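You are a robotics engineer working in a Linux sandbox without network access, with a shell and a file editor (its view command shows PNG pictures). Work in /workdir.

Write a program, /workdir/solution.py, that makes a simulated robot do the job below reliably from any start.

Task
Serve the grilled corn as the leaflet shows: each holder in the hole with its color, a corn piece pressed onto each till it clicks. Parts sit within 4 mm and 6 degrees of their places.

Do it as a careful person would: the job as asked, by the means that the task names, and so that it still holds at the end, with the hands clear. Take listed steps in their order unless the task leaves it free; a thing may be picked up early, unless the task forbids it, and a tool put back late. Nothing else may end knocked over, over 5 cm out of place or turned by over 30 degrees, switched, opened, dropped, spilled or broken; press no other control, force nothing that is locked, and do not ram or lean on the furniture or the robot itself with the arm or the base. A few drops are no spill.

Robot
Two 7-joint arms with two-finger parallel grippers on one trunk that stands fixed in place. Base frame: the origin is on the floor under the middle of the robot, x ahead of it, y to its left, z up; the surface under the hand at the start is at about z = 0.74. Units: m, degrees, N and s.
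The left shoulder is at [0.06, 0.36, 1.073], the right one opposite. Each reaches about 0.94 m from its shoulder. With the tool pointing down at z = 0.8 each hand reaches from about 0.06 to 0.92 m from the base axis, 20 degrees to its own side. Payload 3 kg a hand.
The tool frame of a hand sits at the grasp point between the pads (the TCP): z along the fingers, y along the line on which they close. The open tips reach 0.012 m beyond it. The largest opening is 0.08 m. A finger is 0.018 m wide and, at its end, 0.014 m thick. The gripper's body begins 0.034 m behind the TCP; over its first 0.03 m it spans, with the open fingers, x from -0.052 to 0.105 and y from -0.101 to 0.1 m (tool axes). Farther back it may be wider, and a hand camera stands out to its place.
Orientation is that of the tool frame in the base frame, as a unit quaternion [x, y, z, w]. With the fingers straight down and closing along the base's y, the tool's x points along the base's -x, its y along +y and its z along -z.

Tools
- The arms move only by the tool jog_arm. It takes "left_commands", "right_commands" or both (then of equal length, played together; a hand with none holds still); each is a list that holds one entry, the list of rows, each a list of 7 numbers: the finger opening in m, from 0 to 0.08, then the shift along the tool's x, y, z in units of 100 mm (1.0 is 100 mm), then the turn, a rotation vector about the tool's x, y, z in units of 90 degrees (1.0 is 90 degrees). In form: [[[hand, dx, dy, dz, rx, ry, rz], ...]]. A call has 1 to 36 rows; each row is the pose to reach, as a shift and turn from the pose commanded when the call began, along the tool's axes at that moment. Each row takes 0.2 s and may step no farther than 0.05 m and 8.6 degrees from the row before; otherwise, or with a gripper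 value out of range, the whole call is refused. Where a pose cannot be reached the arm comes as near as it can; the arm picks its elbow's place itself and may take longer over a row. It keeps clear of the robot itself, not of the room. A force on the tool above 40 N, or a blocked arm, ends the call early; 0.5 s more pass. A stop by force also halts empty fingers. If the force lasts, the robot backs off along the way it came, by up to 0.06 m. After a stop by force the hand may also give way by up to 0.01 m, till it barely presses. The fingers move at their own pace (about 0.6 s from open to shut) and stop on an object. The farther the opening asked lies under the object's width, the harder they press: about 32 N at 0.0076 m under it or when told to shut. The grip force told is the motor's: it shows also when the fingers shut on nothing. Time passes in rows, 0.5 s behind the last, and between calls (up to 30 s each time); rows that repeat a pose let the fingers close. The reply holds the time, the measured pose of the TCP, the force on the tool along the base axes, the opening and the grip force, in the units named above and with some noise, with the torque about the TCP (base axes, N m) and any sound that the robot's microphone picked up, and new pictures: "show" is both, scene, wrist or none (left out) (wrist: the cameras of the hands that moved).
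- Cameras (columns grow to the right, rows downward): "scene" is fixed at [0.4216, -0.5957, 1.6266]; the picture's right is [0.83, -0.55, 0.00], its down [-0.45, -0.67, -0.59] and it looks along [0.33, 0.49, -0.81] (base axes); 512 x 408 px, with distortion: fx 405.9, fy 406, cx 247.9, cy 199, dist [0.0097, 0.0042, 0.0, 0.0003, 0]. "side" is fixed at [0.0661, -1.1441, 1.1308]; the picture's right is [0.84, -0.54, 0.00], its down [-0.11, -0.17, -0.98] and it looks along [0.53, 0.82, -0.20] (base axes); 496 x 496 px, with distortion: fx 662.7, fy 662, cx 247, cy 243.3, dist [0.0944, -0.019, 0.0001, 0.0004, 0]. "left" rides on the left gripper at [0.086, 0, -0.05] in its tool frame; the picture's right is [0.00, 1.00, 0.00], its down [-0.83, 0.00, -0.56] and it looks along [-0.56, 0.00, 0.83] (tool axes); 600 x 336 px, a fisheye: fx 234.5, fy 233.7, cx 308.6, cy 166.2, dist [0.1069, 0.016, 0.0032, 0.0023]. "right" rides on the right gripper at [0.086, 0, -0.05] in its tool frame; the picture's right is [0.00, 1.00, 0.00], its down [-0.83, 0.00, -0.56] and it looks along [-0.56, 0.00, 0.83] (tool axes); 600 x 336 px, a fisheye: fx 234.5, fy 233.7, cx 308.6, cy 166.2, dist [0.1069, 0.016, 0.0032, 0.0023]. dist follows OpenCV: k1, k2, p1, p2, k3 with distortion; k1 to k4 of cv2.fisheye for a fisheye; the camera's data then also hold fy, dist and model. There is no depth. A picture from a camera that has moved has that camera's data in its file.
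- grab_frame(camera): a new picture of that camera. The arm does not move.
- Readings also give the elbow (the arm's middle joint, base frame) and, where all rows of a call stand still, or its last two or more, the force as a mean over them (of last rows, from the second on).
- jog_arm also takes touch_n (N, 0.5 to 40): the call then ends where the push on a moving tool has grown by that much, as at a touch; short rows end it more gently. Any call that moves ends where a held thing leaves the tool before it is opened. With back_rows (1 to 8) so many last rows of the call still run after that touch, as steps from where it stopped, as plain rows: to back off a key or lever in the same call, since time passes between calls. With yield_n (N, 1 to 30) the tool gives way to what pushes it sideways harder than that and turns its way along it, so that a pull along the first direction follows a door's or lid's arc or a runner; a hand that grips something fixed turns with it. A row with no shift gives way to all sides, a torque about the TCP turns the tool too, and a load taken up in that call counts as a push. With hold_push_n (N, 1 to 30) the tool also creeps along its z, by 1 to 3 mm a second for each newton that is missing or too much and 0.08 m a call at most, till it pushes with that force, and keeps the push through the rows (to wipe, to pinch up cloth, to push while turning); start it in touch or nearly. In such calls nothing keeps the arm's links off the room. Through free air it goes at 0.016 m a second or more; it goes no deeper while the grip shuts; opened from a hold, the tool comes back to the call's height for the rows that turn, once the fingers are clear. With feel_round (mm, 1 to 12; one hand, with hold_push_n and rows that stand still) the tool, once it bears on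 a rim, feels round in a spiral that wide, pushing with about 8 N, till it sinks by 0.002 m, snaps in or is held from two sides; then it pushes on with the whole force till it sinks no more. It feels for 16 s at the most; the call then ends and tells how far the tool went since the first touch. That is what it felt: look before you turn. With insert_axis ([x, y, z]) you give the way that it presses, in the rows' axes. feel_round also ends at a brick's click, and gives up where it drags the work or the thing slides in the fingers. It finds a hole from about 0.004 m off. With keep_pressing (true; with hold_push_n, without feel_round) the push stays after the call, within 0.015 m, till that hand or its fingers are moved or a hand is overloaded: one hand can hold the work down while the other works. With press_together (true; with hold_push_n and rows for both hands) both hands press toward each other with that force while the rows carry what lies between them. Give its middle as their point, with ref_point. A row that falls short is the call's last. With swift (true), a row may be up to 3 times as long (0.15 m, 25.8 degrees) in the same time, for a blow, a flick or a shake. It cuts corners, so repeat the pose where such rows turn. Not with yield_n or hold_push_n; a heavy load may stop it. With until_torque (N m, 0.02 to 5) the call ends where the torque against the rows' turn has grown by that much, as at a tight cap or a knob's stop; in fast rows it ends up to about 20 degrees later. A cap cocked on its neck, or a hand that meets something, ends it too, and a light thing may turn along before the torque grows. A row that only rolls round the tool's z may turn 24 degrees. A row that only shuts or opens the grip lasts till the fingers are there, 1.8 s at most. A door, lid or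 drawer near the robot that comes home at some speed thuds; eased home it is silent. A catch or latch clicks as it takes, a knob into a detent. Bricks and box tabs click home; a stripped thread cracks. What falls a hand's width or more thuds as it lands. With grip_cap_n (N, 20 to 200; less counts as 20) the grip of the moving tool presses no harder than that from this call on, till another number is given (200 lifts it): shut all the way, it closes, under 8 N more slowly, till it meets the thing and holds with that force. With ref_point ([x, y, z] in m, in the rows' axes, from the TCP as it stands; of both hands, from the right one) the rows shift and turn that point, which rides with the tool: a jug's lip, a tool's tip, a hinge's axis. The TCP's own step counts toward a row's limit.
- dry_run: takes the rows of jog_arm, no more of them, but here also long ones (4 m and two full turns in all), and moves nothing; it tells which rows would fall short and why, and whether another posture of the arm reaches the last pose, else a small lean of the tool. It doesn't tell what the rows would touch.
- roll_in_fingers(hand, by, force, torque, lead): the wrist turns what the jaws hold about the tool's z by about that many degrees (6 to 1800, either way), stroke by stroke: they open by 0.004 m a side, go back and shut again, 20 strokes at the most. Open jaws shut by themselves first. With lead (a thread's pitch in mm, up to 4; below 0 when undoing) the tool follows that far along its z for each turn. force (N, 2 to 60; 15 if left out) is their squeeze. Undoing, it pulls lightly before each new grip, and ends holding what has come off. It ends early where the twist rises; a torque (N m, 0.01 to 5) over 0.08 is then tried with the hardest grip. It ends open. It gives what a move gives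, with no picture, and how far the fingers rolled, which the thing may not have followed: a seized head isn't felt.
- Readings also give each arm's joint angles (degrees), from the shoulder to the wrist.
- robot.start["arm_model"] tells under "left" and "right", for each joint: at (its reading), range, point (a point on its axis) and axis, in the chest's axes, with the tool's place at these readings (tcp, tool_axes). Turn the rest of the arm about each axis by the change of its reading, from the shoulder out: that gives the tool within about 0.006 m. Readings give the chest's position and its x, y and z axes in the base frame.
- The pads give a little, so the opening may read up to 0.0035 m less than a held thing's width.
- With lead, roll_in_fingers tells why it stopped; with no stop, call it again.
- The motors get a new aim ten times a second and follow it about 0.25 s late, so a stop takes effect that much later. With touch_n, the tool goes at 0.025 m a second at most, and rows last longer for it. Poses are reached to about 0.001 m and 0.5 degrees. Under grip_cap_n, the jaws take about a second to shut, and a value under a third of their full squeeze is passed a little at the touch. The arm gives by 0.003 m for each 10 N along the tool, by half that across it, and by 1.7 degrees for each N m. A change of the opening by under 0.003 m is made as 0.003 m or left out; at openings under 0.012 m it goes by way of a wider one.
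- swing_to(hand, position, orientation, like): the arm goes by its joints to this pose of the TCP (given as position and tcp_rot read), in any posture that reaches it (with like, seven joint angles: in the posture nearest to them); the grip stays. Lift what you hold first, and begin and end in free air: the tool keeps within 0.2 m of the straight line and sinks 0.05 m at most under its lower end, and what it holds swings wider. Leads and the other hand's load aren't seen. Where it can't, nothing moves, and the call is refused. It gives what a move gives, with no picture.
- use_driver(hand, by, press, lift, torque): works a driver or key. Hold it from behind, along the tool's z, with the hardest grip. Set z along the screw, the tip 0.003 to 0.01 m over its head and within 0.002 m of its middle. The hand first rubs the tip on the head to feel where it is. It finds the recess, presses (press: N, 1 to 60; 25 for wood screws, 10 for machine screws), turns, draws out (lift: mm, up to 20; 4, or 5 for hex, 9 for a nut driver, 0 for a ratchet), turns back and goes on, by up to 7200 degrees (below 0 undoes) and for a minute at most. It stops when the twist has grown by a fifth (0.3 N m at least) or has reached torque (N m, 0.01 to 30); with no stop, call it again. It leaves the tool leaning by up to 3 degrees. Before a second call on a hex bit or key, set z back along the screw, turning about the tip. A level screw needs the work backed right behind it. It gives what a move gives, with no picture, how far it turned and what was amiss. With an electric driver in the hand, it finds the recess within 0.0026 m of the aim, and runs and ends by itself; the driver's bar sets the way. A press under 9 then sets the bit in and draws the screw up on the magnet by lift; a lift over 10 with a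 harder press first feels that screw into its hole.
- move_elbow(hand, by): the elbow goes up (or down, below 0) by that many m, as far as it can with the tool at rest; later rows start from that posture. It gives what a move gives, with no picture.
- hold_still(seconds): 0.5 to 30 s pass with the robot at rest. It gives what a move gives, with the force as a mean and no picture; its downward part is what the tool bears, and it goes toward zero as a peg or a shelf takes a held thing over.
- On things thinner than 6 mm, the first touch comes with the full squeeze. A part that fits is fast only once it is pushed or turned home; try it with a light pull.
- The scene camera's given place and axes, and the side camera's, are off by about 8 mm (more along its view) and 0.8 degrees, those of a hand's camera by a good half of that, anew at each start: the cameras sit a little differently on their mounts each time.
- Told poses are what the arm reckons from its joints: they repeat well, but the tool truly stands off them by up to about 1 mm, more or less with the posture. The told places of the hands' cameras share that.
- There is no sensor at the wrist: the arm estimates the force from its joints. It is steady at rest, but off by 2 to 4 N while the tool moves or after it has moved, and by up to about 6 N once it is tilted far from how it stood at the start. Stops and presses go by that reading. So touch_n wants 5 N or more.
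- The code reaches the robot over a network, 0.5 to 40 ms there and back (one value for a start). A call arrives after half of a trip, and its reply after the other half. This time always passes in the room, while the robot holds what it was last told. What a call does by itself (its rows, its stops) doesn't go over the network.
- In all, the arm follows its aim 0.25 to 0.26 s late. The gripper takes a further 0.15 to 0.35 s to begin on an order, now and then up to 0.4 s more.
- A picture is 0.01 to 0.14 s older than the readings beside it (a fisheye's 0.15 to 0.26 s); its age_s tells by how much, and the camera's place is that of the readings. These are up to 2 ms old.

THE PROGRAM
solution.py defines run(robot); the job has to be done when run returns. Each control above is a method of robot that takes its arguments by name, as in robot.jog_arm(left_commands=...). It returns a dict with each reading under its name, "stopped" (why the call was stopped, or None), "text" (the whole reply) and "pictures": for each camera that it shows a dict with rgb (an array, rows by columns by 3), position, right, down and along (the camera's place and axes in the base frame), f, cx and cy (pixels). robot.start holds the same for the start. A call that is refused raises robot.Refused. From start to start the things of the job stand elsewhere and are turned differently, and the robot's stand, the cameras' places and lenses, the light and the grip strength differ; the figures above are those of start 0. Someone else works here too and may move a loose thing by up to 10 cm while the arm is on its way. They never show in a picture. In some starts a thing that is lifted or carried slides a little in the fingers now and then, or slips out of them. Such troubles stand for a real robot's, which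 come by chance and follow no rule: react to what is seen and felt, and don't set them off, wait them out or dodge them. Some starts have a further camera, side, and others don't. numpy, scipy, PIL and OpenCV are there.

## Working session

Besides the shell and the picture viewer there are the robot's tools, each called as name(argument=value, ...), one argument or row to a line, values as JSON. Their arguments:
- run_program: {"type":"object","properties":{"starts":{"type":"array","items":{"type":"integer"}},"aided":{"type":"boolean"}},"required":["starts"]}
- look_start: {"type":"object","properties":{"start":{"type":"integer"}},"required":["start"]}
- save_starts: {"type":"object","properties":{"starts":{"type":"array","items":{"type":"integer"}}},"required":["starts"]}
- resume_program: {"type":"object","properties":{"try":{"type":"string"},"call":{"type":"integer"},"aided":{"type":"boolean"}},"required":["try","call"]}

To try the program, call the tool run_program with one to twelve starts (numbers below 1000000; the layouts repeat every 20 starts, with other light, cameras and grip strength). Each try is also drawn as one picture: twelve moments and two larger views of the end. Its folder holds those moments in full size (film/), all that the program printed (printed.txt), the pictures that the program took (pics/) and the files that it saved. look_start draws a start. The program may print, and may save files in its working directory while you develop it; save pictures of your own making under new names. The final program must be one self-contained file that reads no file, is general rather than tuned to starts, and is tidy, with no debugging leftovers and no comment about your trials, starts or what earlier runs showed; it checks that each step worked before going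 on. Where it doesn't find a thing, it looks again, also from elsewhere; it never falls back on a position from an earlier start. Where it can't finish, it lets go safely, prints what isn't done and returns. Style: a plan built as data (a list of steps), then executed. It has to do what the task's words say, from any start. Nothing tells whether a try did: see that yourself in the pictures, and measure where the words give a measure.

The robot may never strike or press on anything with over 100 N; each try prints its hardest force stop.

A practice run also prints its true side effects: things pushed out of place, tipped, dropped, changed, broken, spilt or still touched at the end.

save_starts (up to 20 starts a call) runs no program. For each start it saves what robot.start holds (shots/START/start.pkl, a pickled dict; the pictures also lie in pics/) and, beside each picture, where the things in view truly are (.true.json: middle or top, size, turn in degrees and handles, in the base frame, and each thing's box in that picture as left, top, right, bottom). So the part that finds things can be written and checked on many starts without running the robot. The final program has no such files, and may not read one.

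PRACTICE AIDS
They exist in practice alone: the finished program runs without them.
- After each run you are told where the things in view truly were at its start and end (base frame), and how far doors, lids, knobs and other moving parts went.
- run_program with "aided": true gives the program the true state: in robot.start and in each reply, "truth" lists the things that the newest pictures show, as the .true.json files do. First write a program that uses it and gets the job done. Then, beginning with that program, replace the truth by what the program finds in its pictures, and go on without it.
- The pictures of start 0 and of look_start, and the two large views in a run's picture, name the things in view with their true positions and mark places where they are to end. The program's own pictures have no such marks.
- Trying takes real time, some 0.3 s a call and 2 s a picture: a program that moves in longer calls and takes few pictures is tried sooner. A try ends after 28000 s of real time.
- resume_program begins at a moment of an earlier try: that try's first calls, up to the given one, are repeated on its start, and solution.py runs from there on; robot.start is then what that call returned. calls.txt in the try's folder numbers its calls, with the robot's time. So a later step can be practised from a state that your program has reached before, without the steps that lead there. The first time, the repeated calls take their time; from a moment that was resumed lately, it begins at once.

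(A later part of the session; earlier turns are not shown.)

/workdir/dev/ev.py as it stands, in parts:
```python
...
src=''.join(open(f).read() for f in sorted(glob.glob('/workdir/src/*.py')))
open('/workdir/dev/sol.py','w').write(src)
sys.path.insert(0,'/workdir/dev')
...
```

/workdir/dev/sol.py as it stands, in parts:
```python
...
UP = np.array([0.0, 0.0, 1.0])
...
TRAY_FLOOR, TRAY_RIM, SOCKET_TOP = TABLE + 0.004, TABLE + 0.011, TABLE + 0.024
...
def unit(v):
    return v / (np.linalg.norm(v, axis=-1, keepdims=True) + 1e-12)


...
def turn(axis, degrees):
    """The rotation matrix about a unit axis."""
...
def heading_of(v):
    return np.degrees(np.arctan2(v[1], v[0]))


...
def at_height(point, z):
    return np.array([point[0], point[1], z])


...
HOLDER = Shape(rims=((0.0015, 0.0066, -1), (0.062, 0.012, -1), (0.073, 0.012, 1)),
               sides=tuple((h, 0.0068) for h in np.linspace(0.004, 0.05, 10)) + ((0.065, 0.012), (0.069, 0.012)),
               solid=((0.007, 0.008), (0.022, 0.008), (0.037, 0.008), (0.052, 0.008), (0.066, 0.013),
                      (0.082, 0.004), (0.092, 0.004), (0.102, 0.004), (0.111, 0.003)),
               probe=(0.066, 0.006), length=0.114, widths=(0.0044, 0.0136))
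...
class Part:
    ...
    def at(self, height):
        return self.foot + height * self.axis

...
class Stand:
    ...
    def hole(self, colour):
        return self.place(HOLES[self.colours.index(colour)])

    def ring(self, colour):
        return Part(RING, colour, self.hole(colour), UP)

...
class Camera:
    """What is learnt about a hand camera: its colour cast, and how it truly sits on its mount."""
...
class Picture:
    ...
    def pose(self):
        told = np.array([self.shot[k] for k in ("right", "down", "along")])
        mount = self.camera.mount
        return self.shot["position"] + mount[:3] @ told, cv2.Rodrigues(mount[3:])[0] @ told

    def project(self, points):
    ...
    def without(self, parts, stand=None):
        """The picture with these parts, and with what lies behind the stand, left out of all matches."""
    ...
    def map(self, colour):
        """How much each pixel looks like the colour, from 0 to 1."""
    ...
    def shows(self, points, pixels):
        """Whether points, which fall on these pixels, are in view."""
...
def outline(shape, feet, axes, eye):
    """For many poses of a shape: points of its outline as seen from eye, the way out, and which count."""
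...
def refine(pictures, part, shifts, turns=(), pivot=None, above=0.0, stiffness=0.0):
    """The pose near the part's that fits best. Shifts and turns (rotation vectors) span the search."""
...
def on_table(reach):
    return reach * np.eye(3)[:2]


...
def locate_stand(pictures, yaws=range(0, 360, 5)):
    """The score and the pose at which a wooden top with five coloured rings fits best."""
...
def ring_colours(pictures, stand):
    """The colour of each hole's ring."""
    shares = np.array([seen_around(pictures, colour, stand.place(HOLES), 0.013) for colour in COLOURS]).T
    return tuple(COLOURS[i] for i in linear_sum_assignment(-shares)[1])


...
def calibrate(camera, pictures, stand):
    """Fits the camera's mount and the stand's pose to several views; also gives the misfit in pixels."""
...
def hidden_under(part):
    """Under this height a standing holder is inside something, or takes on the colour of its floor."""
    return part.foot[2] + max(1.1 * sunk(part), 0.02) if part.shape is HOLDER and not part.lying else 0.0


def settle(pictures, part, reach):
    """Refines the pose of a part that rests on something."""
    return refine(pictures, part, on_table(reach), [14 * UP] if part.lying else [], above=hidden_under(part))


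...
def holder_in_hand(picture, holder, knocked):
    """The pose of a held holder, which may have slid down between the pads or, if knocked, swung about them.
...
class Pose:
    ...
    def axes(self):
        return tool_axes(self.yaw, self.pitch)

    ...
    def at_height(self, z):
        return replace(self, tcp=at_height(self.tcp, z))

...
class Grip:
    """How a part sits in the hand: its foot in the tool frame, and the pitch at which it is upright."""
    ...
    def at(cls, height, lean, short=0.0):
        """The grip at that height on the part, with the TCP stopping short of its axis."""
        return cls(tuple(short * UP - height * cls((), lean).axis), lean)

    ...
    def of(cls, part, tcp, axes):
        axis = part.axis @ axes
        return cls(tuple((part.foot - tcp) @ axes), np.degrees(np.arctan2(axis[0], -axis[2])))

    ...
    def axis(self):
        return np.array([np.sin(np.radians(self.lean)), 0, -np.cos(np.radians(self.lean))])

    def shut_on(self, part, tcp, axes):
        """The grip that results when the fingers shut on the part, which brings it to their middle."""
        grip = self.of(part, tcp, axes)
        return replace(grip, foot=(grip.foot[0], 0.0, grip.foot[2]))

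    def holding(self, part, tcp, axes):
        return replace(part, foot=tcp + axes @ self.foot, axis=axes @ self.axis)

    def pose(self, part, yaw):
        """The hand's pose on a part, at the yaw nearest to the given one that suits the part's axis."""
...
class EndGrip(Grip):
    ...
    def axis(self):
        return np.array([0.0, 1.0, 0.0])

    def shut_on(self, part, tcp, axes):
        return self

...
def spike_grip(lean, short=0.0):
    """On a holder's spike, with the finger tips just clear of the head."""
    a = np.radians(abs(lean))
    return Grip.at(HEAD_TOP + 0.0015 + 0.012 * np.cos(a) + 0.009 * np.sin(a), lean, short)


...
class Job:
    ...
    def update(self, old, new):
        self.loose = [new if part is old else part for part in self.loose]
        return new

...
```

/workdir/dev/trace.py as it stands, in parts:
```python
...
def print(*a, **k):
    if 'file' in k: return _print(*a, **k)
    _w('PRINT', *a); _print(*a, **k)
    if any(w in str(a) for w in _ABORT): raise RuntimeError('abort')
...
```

```bash
cd /workdir; sed -n 72,180p runs/030_start212/calls.txt | cut -c1-220; cat runs/030_start212/pics/093_left.json
```

```text
72 127.8 s jog_arm
73 128.7 s jog_arm
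74 129.4 s jog_arm
75 131.3 s jog_arm
76 133.4 s jog_arm
77 134.4 s jog_arm
78 135.1 s jog_arm
79 136.3 s jog_arm
80 138.3 s jog_arm
81 139.0 s jog_arm
82 139.8 s jog_arm
83 140.5 s jog_arm
84 144.0 s jog_arm
85 145.1 s jog_arm
86 146.6 s jog_arm
87 147.4 s jog_arm
88 148.9 s jog_arm
89 149.7 s jog_arm
90 152.6 s jog_arm
91 153.4 s jog_arm
92 157.6 s jog_arm
93 158.5 s jog_arm
94 159.2 s jog_arm
95 160.4 s jog_arm
96 162.8 s jog_arm
97 163.5 s jog_arm
98 164.2 s jog_arm
99 165.0 s jog_arm
100 168.5 s jog_arm
101 169.6 s jog_arm
102 171.2 s jog_arm
103 171.9 s jog_arm
104 173.4 s jog_arm
105 174.2 s jog_arm
106 177.1 s jog_arm
107 177.9 s jog_arm
108 182.0 s jog_arm
109 183.1 s jog_arm
110 183.8 s jog_arm
111 185.0 s jog_arm
112 187.3 s jog_arm
113 188.1 s jog_arm
114 188.8 s jog_arm
115 189.6 s jog_arm
116 193.3 s jog_arm
117 194.3 s jog_arm
118 195.9 s jog_arm
119 196.6 s jog_arm
120 198.2 s jog_arm
121 198.9 s jog_arm
122 200.1 s swing_to
123 203.0 s jog_arm
124 203.8 s jog_arm
125 208.5 s jog_arm
126 209.8 s jog_arm
127 210.6 s jog_arm
128 211.8 s jog_arm
129 212.9 s jog_arm
130 213.6 s jog_arm
131 214.4 s jog_arm
132 215.1 s jog_arm
133 218.7 s jog_arm
134 219.7 s jog_arm
135 221.4 s jog_arm
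136 222.2 s jog_arm
137 224.7 s jog_arm
138 225.5 s jog_arm
139 228.4 s jog_arm
140 229.2 s jog_arm
141 235.1 s jog_arm
142 236.6 s swing_to
143 237.7 s jog_arm
144 241.6 s jog_arm
145 242.9 s jog_arm
146 244.9 s jog_arm
147 247.0 s jog_arm
148 248.3 s swing_to
149 252.5 s jog_arm
150 253.2 s jog_arm
151 256.2 s jog_arm
152 256.9 s jog_arm
153 259.1 s swing_to
154 262.9 s jog_arm
155 263.6 s jog_arm
156 264.9 s swing_to
157 267.4 s jog_arm
158 268.1 s jog_arm
159 269.9 s jog_arm
160 270.6 s jog_arm
161 273.6 s jog_arm
162 275.3 s jog_arm
163 276.1 s jog_arm
164 278.6 s jog_arm
165 279.4 s jog_arm
166 281.1 s jog_arm
167 281.9 s jog_arm
168 300.8 s jog_arm
169 301.5 s jog_arm
170 304.1 s jog_arm
171 304.8 s jog_arm
172 307.5 s jog_arm
173 308.3 s jog_arm
174 309.4 s swing_to
175 312.7 s jog_arm
176 314.4 s jog_arm
177 315.2 s jog_arm
178 317.8 s jog_arm
179 318.5 s jog_arm
180 321.2 s jog_arm
{"position": [0.6493, 0.2086, 0.9221], "right": [0.2534, 0.9674, -0.0023], "down": [0.7998, -0.2082, 0.5628], "along": [0.5441, -0.1444, -0.8265], "f": 234.5, "cx": 308.6, "cy": 166.2, "fy": 233.7, "dist": [0.1069, 0.016, 0.0032, 0.0023], "model": "fisheye", "age_s": 0.202}
```

```bash
cd /workdir; python3 - <<'E'
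import cv2, numpy as np
ims=[]
for n in (82,86,90,93,98,111,113,117):
    im=cv2.imread(f'runs/030_start212/pics/{n:03d}_left.png')
    c=im[20:336,150:460]
    c=cv2.resize(c,None,fx=1.5,fy=1.5,interpolation=cv2.INTER_CUBIC)
    cv2.putText(c,str(n),(5,20),0,0.7,(0,255,255),2)
    ims.append(c)
cv2.imwrite('view/a.png',np.vstack([np.hstack(ims[:4]),np.hstack(ims[4:])]))
E
```

```text
(no output)
```

View /workdir/view/a.png

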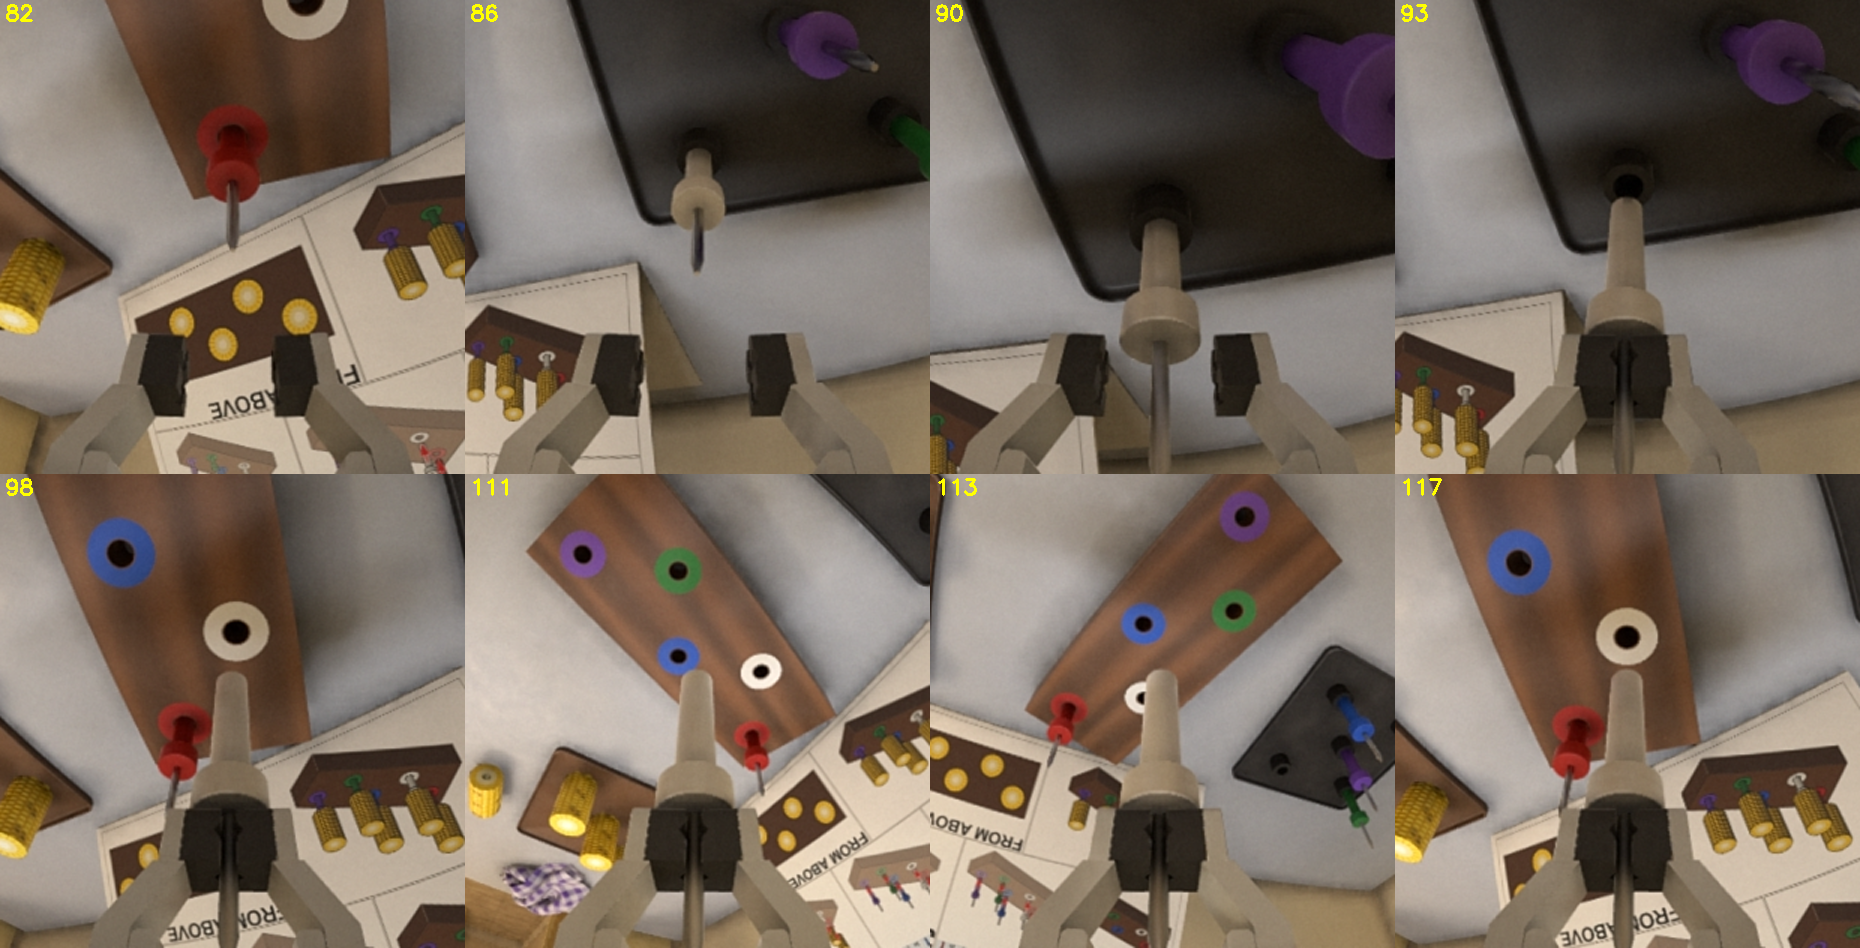

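```bash
cd /workdir; cat dev/st.py | head -60; cat dev/trace.py; cat dev/slidehook.py
```

```text
from rv import *
import t11,re,ast
def state(run,n):
    """job as it stood at the last again/stock at or before call n"""
    s=int(run.split('start')[1]); job=t11.job_for(s%20); job.planner(); lines=open(f'../runs/{run}/trace.txt').read().split('\n')
    cols=ast.literal_eval(re.search(r"\('.*'\)",[l for l in lines if ' cal ' in l][-1]).group(0))
    blk=None; done={HOLDER:set(),CORN:set()}
    for i,l in enumerate(lines):
        m=re.match(r'\s*\d+ #(\d+) (again|stock) \[(.*)\] (\S+)',l)
        if m and int(m.group(1))<=n: blk=i; M=m
    job.stand=Stand(np.array(M.group(3).split(),float)/1000,float(M.group(4)),cols); job.loose=[]
    for l in lines[blk+1:]:
        m=re.match(r'\s+(\w+)@\[(.*?)\]( L(\S+)| INV)? sc (\S+).*?(tilt \S+/(\d+))?\s*$',l)
        if not m: break
        sh=CORN if m.group(1)=='corn' else HOLDER; c=np.array(m.group(2).split(),float)/1000; t=np.radians(float(m.group(7) or (90 if m.group(4) else 0)))
        ax=np.sin(t)*level(float(m.group(4)))+np.cos(t)*UP if m.group(4) else UP
        job.loose.append(Part(sh,m.group(1),c-ax*sh.length/2,ax,float(m.group(5)),True))
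    for l in lines[:blk]:
        m=re.match(r'\s*\d+ #\d+   seated (\w+)@\[(.*?)\] sc (\S+)',l)
        if m and float(m.group(3))>.6:
            c=np.array(m.group(2).split(),float)/1000; h=min(cols,key=lambda h:apart(job.stand.hole(h),c)); job.done[CORN if m.group(1)=='corn' else HOLDER].add(h)
    return job
def why(job,part):
    pl=job.planner(part)
    for arm in job.arms:
        for g in GRIPS[part.shape]:
            if part.lying and abs(g.lean)<25: continue
            az=arm.azimuth(part.middle); o=[]
            for turned in (-180,0,180) if part.lying else (0,):
                p=g.pose(part,az+turned)
                if not -43<p.pitch<68: continue
                way=[p,p.backed(LOOK_BACK[part.shape]),p.raised(.12)]; op=OPEN_TO_PICK[part.shape]
                c=p.tcp+box_corners(hand_boxes(op))@p.axes.T
                o.append('y%.0f p%.0f tip %.1f body %.0f gap %.0f/%.0f room %.0f reach %s'%(p.yaw-az,p.pitch,(c[:4,:,2].min()-TABLE)*1e3,(c[4:,:,2].min()-TABLE)*1e3,*[pl.gap(w,hand_boxes(op),pl.balls)*1e3 for w in way[:2]],pl.room(c)*1e3,[int(pl.in_reach(arm,w)) for w in way]))
            print(' ',arm.side[0],g.lean,' | '.join(o))
if __name__=='__main__':
    for a in sys.argv[1:]:
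        run,n,col,hole=a.split(':'); job=state(run,int(n)); print(a,job.done[HOLDER],job.done[CORN])
        for p in job.loose:
            if p.colour==col: print(p.middle,p.axis); why(job,p)
        print(t11.play(job,CORN if col=='corn' else HOLDER,hole))


# ---------------------------------------------------------------- development trace (not part of the final program)
import pickle as _pk, time as _time, traceback as _tb
np.set_printoptions(suppress=True, precision=1, linewidth=200)
_LOG = open('trace.txt', 'w'); _PICS = []; _S = dict(truth=[], t=0, n=0)
def _w(*a): print('%5.0f #%d' % (_S['t'], _S['n']), *a, file=_LOG, flush=True)
def _true(part):
    key = 'piece' if part.shape is CORN else 'stand' if part.shape is RING else part.colour + ' corn'
    T = [t for t in _S['truth'] if key in t['name']]
    if not T: return None
    if part.shape is RING:
        H = Stand(at_height(T[0]['centre'], STAND_TOP), T[0]['yaw']).place(HOLES); h = min(H, key=lambda h: apart(h, part.foot)); return 'err %s' % ((part.foot - h) * 1000)
    t = min(T, key=lambda t: np.linalg.norm(part.middle - t['centre']))
    return 'err %s tilt %s/%.0f' % ((part.middle - t['centre']) * 1000, t.get('tilt'), angle_between(part.axis, UP))
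def _p(p): return None if p is None else '%s@%s%s sc %.2f %s' % (p.colour, p.middle * 1000, ' L%.0f' % heading_of(p.axis) if p.lying else ' INV' if p.axis[2] < 0 else '', p.score, _true(p) or '')
def note(tag, *a):
    if tag == 'cal': _w(tag, a[0].side, 'misfit %.2f' % a[1], a[0].camera.mount[:3] * 1000, a[2].centre * 1000, '%.1f' % a[2].yaw, a[2].colours, '%.2f' % a[3])
    elif tag in ('stock', 'again'): _w(tag, a[0].stand.centre * 1000, '%.1f' % a[0].stand.yaw, *['\n            ' + _p(p) for p in a[0].loose])
    elif tag == 'transfer': t = a[0]; _w('TRANSFER', t.arm.side, t.part.colour, 'lean', t.grip.lean, 'pick yaw %.0f pitch %.0f' % (t.pick.yaw, t.pick.pitch), '->', t.hole, t.goal.middle * 1000, 'lying' if t.goal.lying else '')
    elif tag == 'seated' and a[2].score < -0.5: pass
    elif tag in ('sight', 'mark', 'moved', 'seated'): _w(' ', tag, _p(a[2]), 'shift', (a[2].middle - a[1].middle) * 1000, *['%.2f' % x for x in a[3:]])
    elif tag == 'there': _w(' ', tag, _p(a[2]), a[2] and (a[2].middle - a[1].middle) * 1000)
    elif tag == 'held':
        g = Grip.of(a[2], a[0].tcp, a[0].axes); _w(' ', tag, _p(a[2]), 'dfoot', (np.array(g.foot) - a[1].grip.foot) * 1000, 'dlean %.1f' % (g.lean - a[1].grip.lean), 'NOM', _true(a[1].grip.holding(a[1].part, a[0].tcp, a[0].axes)), 'yaw %.0f' % a[1].arm.pose.yaw)
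    elif tag in ('rim', 'insert', 'feel', 'touch', 'press', 'setdown'): _w(' ', tag, (a[0].tcp - a[1].tcp) * 1000, _S['F'], a[2:])
    elif tag == 'ends': _w(' ', tag, a[0], '%.2f' % a[1])
    else: _w(' ', tag, *['%.2f' % x if isinstance(x, (float, np.floating)) else x for x in a])
    for x in a:
        if isinstance(x, Picture):
            for r in _PICS[::-1]:
                if r['shot'] is x.shot: r['notes'].append((tag, [(p.shape is CORN, p.shape is RING, p.colour, p.foot, p.axis, p.score) for p in a if isinstance(p, Part)])); break
_read = Arm.read
def _r(self, reply):
    _S['t'] = reply['time']; _S['F'] = reply[self.side + '_wrist_force']
    if reply.get('truth') is not None: _S['truth'] = reply['truth']
    out = _read(self, reply)
    print(_S['n'], self.side[0], (self.tcp * 1000).round().astype(int), 'y%.0f p%.0f' % (self.pose.yaw, self.pose.pitch), np.round(reply[self.side + '_joint angles']).astype(int), (np.array(reply[self.side + '_elbow']) * 100).round().astype(int), file=_JL, flush=True)
    return out
_JL = open('joints.txt', 'w')
Arm.read = _r
_jog = Arm.command
def _j(self, rows, **k):
    _S['n'] += 1
    if _S['n'] > 900: raise RuntimeError('too many calls')
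    try: reply = _jog(self, rows, **k)
    except Trouble as e: _w('   !!', e, self.tcp * 1000); raise
    heard = [l for l in reply['text'].split('\n') if 'heard' in l and 'snap' not in l]
    if heard or (reply['stopped'] and 'touch_n' not in k and 'feel_round' not in k): _w('   !!', heard, reply['stopped'], self.tcp * 1000)
    return reply
Arm.command = _j
_look = Arm.look
def _l(self):
    p = _look(self); shot = p.shot
    _PICS.append(dict(shot=shot, side=self.side, cam=self.camera, p=p.tcp, R=p.axes, width=p.opening, truth=_S['truth'], n=_S['n'], notes=[])); return p
Arm.look = _l
_print = print
def print(*a, **k):
    if 'file' in k: return _print(*a, **k)
    _w('PRINT', *a); _print(*a, **k)
    if any(w in str(a) for w in _ABORT): raise RuntimeError('abort')
_ABORT = ('blocked', 'falls short')
_run = run
def run(robot):
    t0 = _time.process_time()
    try: _run(robot)
    except Exception: _w(_tb.format_exc()); raise
    finally:
        _w('cpu %.0f' % (_time.process_time() - t0))
        for r in _PICS:
            c = r.pop('cam'); r['mount'], r['gain'] = c.mount, c.gain
            r['shot'] = dict(r['shot'], rgb=None)
        _pk.dump(_PICS, open('log.pkl', 'wb'))

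_D = dict(rng=np.random.default_rng(), extra=0.0)
_fing = Arm.fingers
def _ff(self, opening):
    _D['extra'] = 0.0
    if opening == 0.0 and self.opening == OPEN_TO_PICK[HOLDER] and abs(self.pose.pitch) < 9 and _D['rng'].random() < 0.6:
        _D['extra'] = e = _D['rng'].uniform(0.012, 0.025)
        self.move(self.pose.raised(e))
    return _fing(self, opening)
Arm.fingers = _ff
_lift = Job.lift
def _ll(self):
    load = self.load; arm = load.arm; e = _D['extra']
    if not e: return _lift(self)
    held = load.grip.holding(load.part, arm.tcp, arm.axes)
    load.grip = Grip.of(replace(held, foot=held.foot + e * UP), arm.tcp, arm.axes)
    if _D['rng'].random() < 0.1:
        _w('   !! SLIDE at lift %.0f' % (e * 1000)); arm.pose = arm.pose.raised(-e); return _lift(self)
    _w('   !! SLIDE on the way %.0f' % (e * 1000)); arm.move(arm.pose.raised(0.04))
Job.lift = _ll
_fill = Job.fill
def _fl(self, shape, hole):
    if shape is HOLDER: _fill(self, shape, hole)
_fl.__name__ = 'fill'; Job.fill = _fl
Job.report = lambda self: print(len(self.done[HOLDER]), 'holders in')
_sp = Job.sight_place
def _spp(self, picture, shape, hole):
    off = _D['rng'].uniform(0.0015, 0.0025) * level(_D['rng'].uniform(0, 360)); _w('   !! OFF', off * 1000)
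    return _sp(self, picture, shape, hole) + off
Job.sight_place = _spp
```

```bash
cd /workdir; cat > dev/u212.py <<'E'
import sys, json, cv2, numpy as np
sys.path.insert(0,'/workdir'); sys.path.insert(0,'/workdir/dev')
import importlib, os
S=importlib.import_module(os.environ.get('SOL','solution_030')); globals().update({k:v for k,v in vars(S).items() if not k.startswith('__')})
np.set_printoptions(suppress=True,precision=2,linewidth=200)
M=np.array([[0,1,0],[-0.83,0,-0.56],[-0.56,0,0.83]]); M=unit(M)
def load(run,n,side,cam,opening):
    j=json.load(open(f'/workdir/runs/{run}/pics/{n:03d}_{side}.json'))
    shot={k:np.array(v) if isinstance(v,list) else v for k,v in j.items()}
    shot['rgb']=cv2.imread(f'/workdir/runs/{run}/pics/{n:03d}_{side}.png')[...,::-1].copy()
    C=np.array([shot[k] for k in('right','down','along')])
    A=C.T@M
    U,_,V=np.linalg.svd(A); A=U@V
    tcp=shot['position']-A@[0.086,0,-0.05]
    return Picture(shot,cam,tcp,A,opening)
if __name__=='__main__':
    run='030_start212'; cam=Camera()
    sv=[load(run,n,'left',cam,0.08) for n in (6,9,12)]
    sc,stand=locate_stand(sv); stand=replace(stand,colours=ring_colours(sv,stand))
    close=[load(run,n,'left',cam,0.08) for n in (15,17,20,22,25)]
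    stand,mis=calibrate(cam,close,stand); print(stand,mis,cam.mount*1000)
    for n in (56,60,64,70,82,86,90,93,98,111,113,117,129,131,135):
        p=load(run,n,'left',cam,0.03); print(n,p.tcp*1000,heading_of(p.axes[:,1])-90,np.degrees(np.arctan2(p.axes[2,0],-p.axes[2,2])))
    p=load(run,86,'left',cam,0.03)
    p90=load(run,90,'left',cam,0.03)
    h=Part(HOLDER,'white',at_height(p90.tcp,TRAY_FLOOR),UP)
    seen=settle([p],h,0.012); print('seen',seen.foot*1000,seen.score)
    there=refine([p90],seen,on_table(0.006),above=hidden_under(seen)); print('there',there.foot*1000,there.score)
    g=spike_grip(0); g=g.shut_on(seen,p90.tcp,p90.axes); print(g)
    for n in (93,98,111,113,117,129,131,135):
        p=load(run,n,'left',cam,0.0044)
        held=g.holding(seen,p.tcp,p.axes)
        f=holder_in_hand(p,held,n in(111,113,129,131)); g2=Grip.of(f,p.tcp,p.axes)
        print(n,'%.2f'%f.score,np.array(g2.foot)*1000,'%.1f'%g2.lean)
        if n in (98,117,135):
            r=refine([p.without([f])],stand.ring('white'),on_table(0.007)); print('   ring',r.foot*1000,r.score,stand.hole('white')*1000,'foot',f.foot*1000)
E
python3 dev/u212.py
```

```text
Stand(centre=array([ 0.61, -0.02,  0.79]), yaw=np.float64(160.63585661115766), colours=('red', 'white', 'blue', 'green', 'purple')) 0.21071397687403096 [ 2.66 -0.86  2.58  2.58 -3.02 -5.39]
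56 [610.32 314.62 903.52] -4.5012246740683395 -7.977278427666001
60 [619.96 312.88 834.1 ] -4.969415618651226 -8.460317064065928
64 [620.11 312.6  873.56] -4.468486489536531 -8.067055948486214
70 [714.59 -88.44 929.59] -34.465244980348444 -8.267826377342917
82 [714.42 -88.18 919.29] -34.551869117569595 -7.831883442683489
86 [734.28 185.91 901.75] -14.650758045452676 -0.23482860863360697
90 [732.9  186.48 832.6 ] -14.680989341895994 -0.26345817352759465
93 [732.67 186.65 872.47] -14.677791984575435 -0.24905015564445857
98 [674.58 -21.78 928.83] -31.706083682795978 -0.21861586151172768
111 [ 582.72   16.03 1021.26] -57.266244811843926 0.0938428868138565
113 [ 563.99  -44.52 1021.28] 22.130732881797258 -0.3171092486688839
117 [674.79 -19.93 938.69] -31.78663685884601 2.437648947920854
129 [ 583.27   18.47 1021.29] -57.66041291445098 -0.3251108906326592
131 [ 563.82  -43.51 1021.56] 22.41573695950403 -0.03964108098450397
135 [674.01 -20.07 937.58] -32.23605378829838 1.2890075277043571
seen [733.6  186.49 744.  ] 0.8157122
there [734.2  186.54 744.  ] 0.6181824
Grip(foot=(np.float64(-0.0002685834178175638), 0.0, np.float64(0.08859848554593619)), lean=np.float64(-0.26345817352759465))
93 0.83 [ 0.13  0.04 88.39] -0.5
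98 0.81 [-0.56  0.07 90.64] -0.1
   ring [675.43 -20.21 787.3 ] 1.0 [675.5  -20.35 787.3 ] foot [675.29 -22.35 838.19]
111 0.85 [ 1.12  0.23 88.1 ] -1.1
113 0.84 [ 1.08  0.02 88.19] -1.1
117 0.88 [-0.41  0.   91.6 ] -0.2
   ring [675.19 -20.44 787.3 ] 1.0 [675.5  -20.35 787.3 ] foot [671.94 -17.92 847.16]
129 0.81 [ 2.51  0.18 88.17] -2.0
131 0.86 [ 2.7  -0.   87.82] -2.0
135 0.85 [ 2.37  0.15 88.43] -1.9
   ring [675.29 -20.42 787.3 ] 1.0 [675.5  -20.35 787.3 ] foot [670.29 -17.79 849.22]
```

```bash
cd /workdir; cat > dev/u212b.py <<'E'
from u212 import *
run='030_start212'; cam=Camera()
sv=[load(run,n,'left',cam,0.08) for n in (6,9,12)]
sc,stand=locate_stand(sv); stand=replace(stand,colours=ring_colours(sv,stand))
close=[load(run,n,'left',cam,0.08) for n in (15,17,20,22,25)]
stand,mis=calibrate(cam,close,stand)
p=load(run,86,'left',cam,0.03); p90=load(run,90,'left',cam,0.03)
seen=settle([p],Part(HOLDER,'white',at_height(p90.tcp,TRAY_FLOOR),UP),0.012)
g=spike_grip(0).shut_on(seen,p90.tcp,p90.axes)
def fit(picture,holder,slid, swung, play):
    closing=picture.axes[:,1]
    swing = turn(closing, swung)
    rims = replace(holder, shape=replace(HOLDER, sides=()), axis=swing @ holder.axis,
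                   foot=picture.tcp + swing @ (holder.at(-slid) - picture.tcp))
    rims = refine([picture], rims, [0.0004 * play * np.cross(closing, rims.axis), 0.003 * rims.axis],
                  [play * closing], picture.tcp, stiffness=1.0)
    return refine([picture], replace(rims, shape=HOLDER), [0.002 * closing])
def draw(p,f):
    im=cv2.resize(p.shot['rgb'][...,::-1],None,fx=4,fy=4,interpolation=cv2.INTER_CUBIC)
    pts,w,c=outline(HOLDER,f.foot[None],f.axis[None],p.pose()[0]); px=p.project(pts[0]); sh=p.shows(pts[0],px)
    for q,k,s in zip(px,c[0],sh):
        if k: cv2.circle(im,tuple(((q+.5)*4).astype(int)),2,(0,0,255) if s>.5 else (255,0,0),-1)
    return im[100*4:270*4,250*4:360*4]
ims=[]
for n in (93,98,117):
    p=load(run,n,'left',cam,0.0044); held=g.holding(seen,p.tcp,p.axes)
    fs=[]
    for slid,play in [(0,2.5)]+[(s,pl) for pl in (0.3,3) for s in np.arange(0.006,0.031,0.005)]:
        f=fit(p,held,slid,0,play); g2=Grip.of(f,p.tcp,p.axes); fs.append(f)
        print(n,'%.3f %.1f'%(slid,play),'%.2f'%f.score,np.array(g2.foot)*1000,'%.1f'%g2.lean)
    if n==98: ims=[draw(p,fs[0]),draw(p,fs[1]),draw(p,fs[7])]; m=p.map('white'); ims.append(cv2.resize(np.repeat((m*p.clear*255).astype(np.uint8)[...,None],3,2),None,fx=4,fy=4)[400:1080,1000:1440])
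cv2.imwrite('/workdir/view/a.png',np.hstack(ims))
E
cd dev; python3 u212b.py
```

```text
93 0.000 2.5 0.83 [ 0.13  0.04 88.39] -0.5
93 0.006 0.3 0.81 [-0.41  0.   89.73] -0.2
93 0.011 0.3 0.25 [ -0.17  -0.   101.53] -0.3
93 0.016 0.3 0.24 [ -0.17   0.01 105.29] -0.3
93 0.021 0.3 0.25 [ -0.18  -0.04 107.06] -0.3
93 0.026 0.3 0.11 [ -0.21  -0.06 112.66] -0.2
93 0.006 3.0 0.80 [-2.21 -0.06 92.62] 0.8
93 0.011 3.0 0.72 [-5.3  -0.2  97.74] 2.6
93 0.016 3.0 0.67 [ -8.17  -0.8  102.73] 3.8
93 0.021 3.0 0.26 [ -1.77  -0.1  107.68] 0.5
93 0.026 3.0 0.11 [ -1.27  -0.   113.31] 0.2
98 0.000 2.5 0.77 [-0.07  0.13 88.41] -0.4
98 0.006 0.3 0.81 [-0.56  0.07 90.64] -0.1
98 0.011 0.3 0.22 [ -0.17   0.3  101.36] -0.3
98 0.016 0.3 0.23 [ -0.17   0.13 105.84] -0.3
98 0.021 0.3 0.25 [  0.04   0.09 112.76] -0.4
98 0.026 0.3 0.25 [ -0.04   0.17 113.17] -0.3
98 0.006 3.0 0.80 [-2.97  0.05 93.09] 1.2
98 0.011 3.0 0.83 [-5.17 -0.   97.06] 2.4
98 0.016 3.0 0.40 [  5.71   0.05 103.68] -3.4
98 0.021 3.0 0.22 [  2.85   0.11 111.6 ] -1.7
98 0.026 3.0 0.22 [  2.48   0.09 112.35] -1.6
117 0.000 2.5 0.84 [ 0.98  0.2  88.15] -1.0
117 0.006 0.3 0.88 [-0.41  0.   91.6 ] -0.2
117 0.011 0.3 0.37 [ -0.32   0.1  100.97] -0.2
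117 0.016 0.3 0.42 [ -0.07   0.02 107.  ] -0.3
117 0.021 0.3 0.41 [ -0.16   0.02 107.16] -0.3
117 0.026 0.3 0.29 [ -0.18   0.   112.13] -0.3
117 0.006 3.0 0.86 [-1.17  0.03 92.56] 0.2
117 0.011 3.0 0.84 [-3.87 -0.03 97.1 ] 1.8
117 0.016 3.0 0.43 [  3.14   0.1  105.65] -2.0
117 0.021 3.0 0.43 [  2.66   0.1  106.16] -1.8
117 0.026 3.0 0.29 [ -0.25   0.   112.23] -0.3
```

View /workdir/view/a.png

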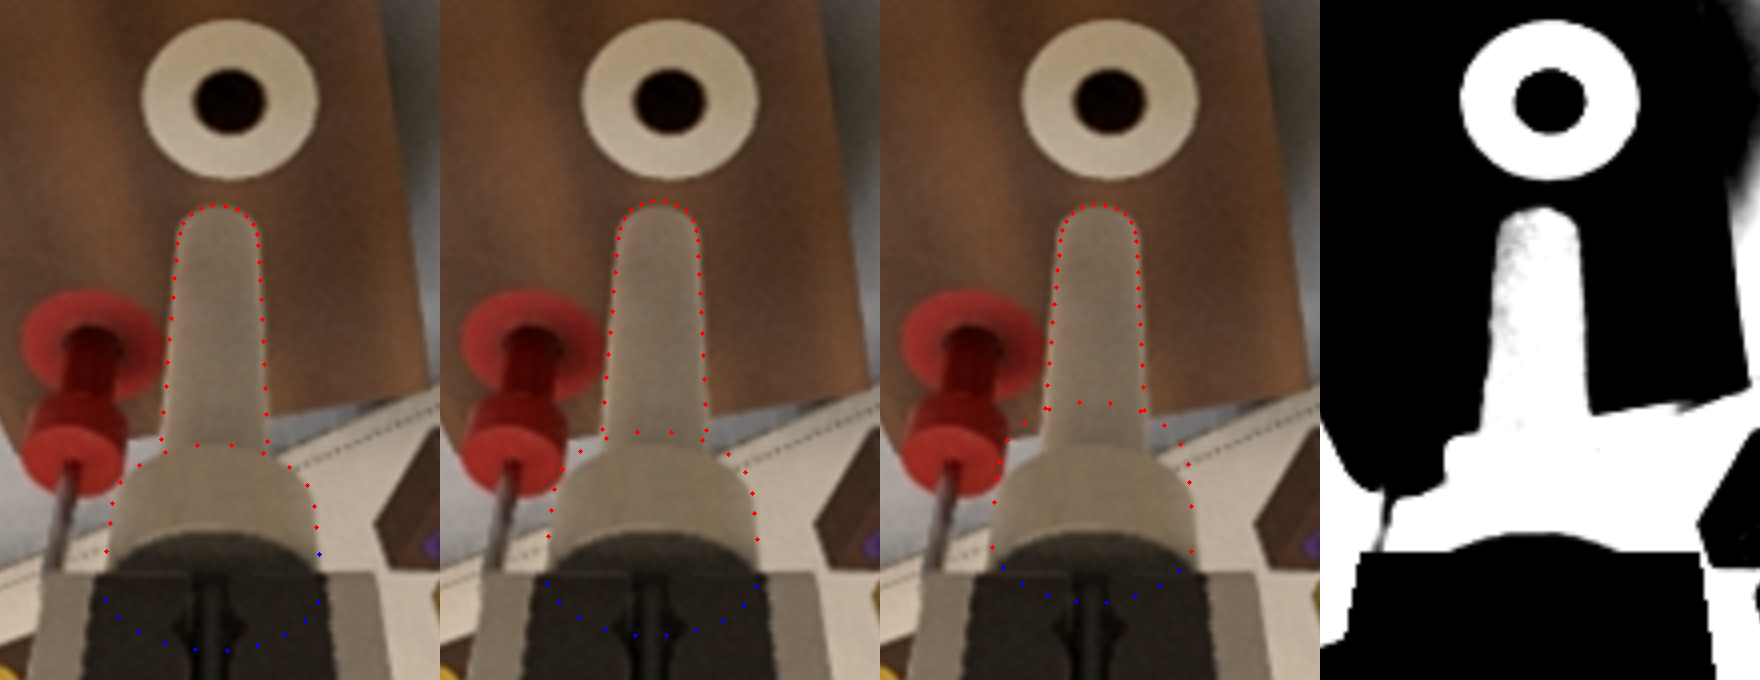

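```bash
cd /workdir; cat dev/rv.py; cat dev/t37.py; echo ------; cat dev/t38.py; ls -d runs/*/ | wc -l; du -sh runs; for r in $(ls runs | cut -c1-3 | sort -u); do echo -n "$r:$(ls runs/${r}_*/log.pkl 2>/dev/null | wc -l) "; done
```

```text
from ev import *
def runlog(run):
    d=glob.glob(f'/workdir/runs/*{run}')[-1] if not os.path.isdir('/workdir/runs/'+run) else '/workdir/runs/'+run
    L=pickle.load(open(d+'/log.pkl','rb'))
    F=sorted([f for f in glob.glob(d+'/pics/*.png') if not os.path.basename(f).startswith('000')],key=lambda f:int(os.path.basename(f).split('_')[0]))
    for r,f in zip(L,F): r['file']=f
    return {r['n']:r for r in L}
def pic(r):
    cam=Camera(); cam.mount,cam.gain=r['mount'],r['gain']
    shot=dict(r['shot'],rgb=cv2.imread(r['file'])[...,::-1].copy())
    return Picture(shot,cam,r['p'],r['R'],r['width'])
def parts(r,last=True):
    out=[]
    for tag,P in r['notes']:
        for c,ring,col,foot,axis,sc in (P[-1:] if last else P): out.append(Part(CORN if c else RING if ring else HOLDER,col,foot,axis,sc))
    return out
def truepart(r,col):
    t=[t for t in r['truth'] if col+' corn' in t['name']][0]; return Part(HOLDER,col,np.array(t['centre'])-.057*UP,UP)
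if __name__=='__main__':
    L=runlog(sys.argv[1]); sc=float(sys.argv[3]); ims=[]
    for n in sys.argv[4:]:
        r=L[int(n)]; im=draw(pic(r),parts(r),sc); cv2.putText(im,n,(5,20),0,.7,(255,255,255),2); ims.append(im)
    mont(ims,'../view/a.png',int(sys.argv[2]),1)
from rv import *
def fits(P,h):
    closing=P.axes[:,1]; out=[]
    for slid,swung in [(0,0)]+[(s,w) for s in (0,) for w in range(-16,17,4) if w]:
        swing=turn(closing,swung); play=2.5
        rims=replace(h,shape=replace(HOLDER,sides=()),axis=swing@h.axis,foot=P.tcp+swing@(h.at(-slid)-P.tcp))
        rims=refine([P],rims,[0.0004*play*np.cross(closing,rims.axis),0.003*rims.axis],[play*closing],P.tcp,stiffness=1.0)
        f=refine([P],replace(rims,shape=HOLDER),[0.002*closing])
        end=replace(f,shape=replace(HOLDER,sides=(),rims=HOLDER.rims[:1]))
        t,w=match([P],end,f.foot[None],f.axis[None],4.0)
        out.append((f,float(t[0]/max(w[0],1))))
    return out
for run in sys.argv[1:]:
    L=runlog(run); prev=None; ks=sorted(L)
    for k in ks:
        r=L[k]; tags=dict(r['notes'])
        if 'there' in tags or 'seated' in tags: prev=None
        if r['p'][2]>1.01 and prev is not None and r['width']<0.02:
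            g,col=prev; t=[t for t in r['truth'] if col+' corn' in t['name']]
            if t:
                P=pic(r); F=fits(P,g.holding(Part(HOLDER,col,UP,UP),P.tcp,P.axes))
                a=max(F,key=lambda f:f[0].score); b=max(F,key=lambda f:f[0].score+0.3*f[1])
                print(run[-7:],k,col,'true',t[0]['tilt'],*['| %.1f s%.2f e%.2f'%(angle_between(f.axis,UP),f.score,e) for f,e in (F[0],a,b)])
        elif 'held' in tags and prev is None:
            c,ring,col,foot,axis,sc=tags['held'][-1]
            if not c and sc>0.8: prev=(Grip.of(Part(HOLDER,col,foot,axis,sc),r['p'],r['R']),col)
------
from rv import *
import re
for run in sys.argv[1:]:
    L=runlog(run); ks=sorted(L)
    tr=open(glob.glob(f'/workdir/runs/{run}')[0]+'/trace.txt').read()
    m=re.search(r'#(\d+) stock \[(.*?)\] (\S+)',tr); st=Stand(np.array(list(map(float,m[2].split())))/1e3,float(m[3]))
    P=[pic(L[k]).without([],st) for k in ks[:3]+ks[8:11]]
    tray=table_grid(0.004,TRAY_FLOOR).reshape(-1,3); dk=seen_around(P,'dark',tray,0.02); tr_=tray[dk>0.4]
    o=[]
    for col in COLOURS:
        t=[t for k in ks[:12] for t in L[k]['truth'] if col+' corn' in t['name']][0]; T=Part(HOLDER,col,at_height(t['centre'],TRAY_FLOOR),UP)
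        f=max(find_parts(P,HOLDER,col,tr_,1,lying=False),key=lambda p:p.score,default=None)
        a=settle(P,T,0.008); b=settle(P,replace(T,foot=T.foot-0.004*UP),0.008)
        o.append('%s dark %.2f found %s true %.2f low %.2f'%(col[0],seen_around(P,'dark',T.foot[None],0.02)[0],f and '%.2f/%.0f'%(f.score,apart(f.foot,T.foot)*1e3),a.score,b.score))
    print(run,' | '.join(o))
151
4.1G	runs
002:0 003:0 004:0 005:0 006:0 007:0 008:8 009:1 010:1 011:4 012:0 013:1 014:4 015:12 016:12 017:0 018:6 019:8 020:10 021:10 022:6 023:4 024:4 025:0 026:1 027:2 028:4 029:6 030:0 031:2 
```

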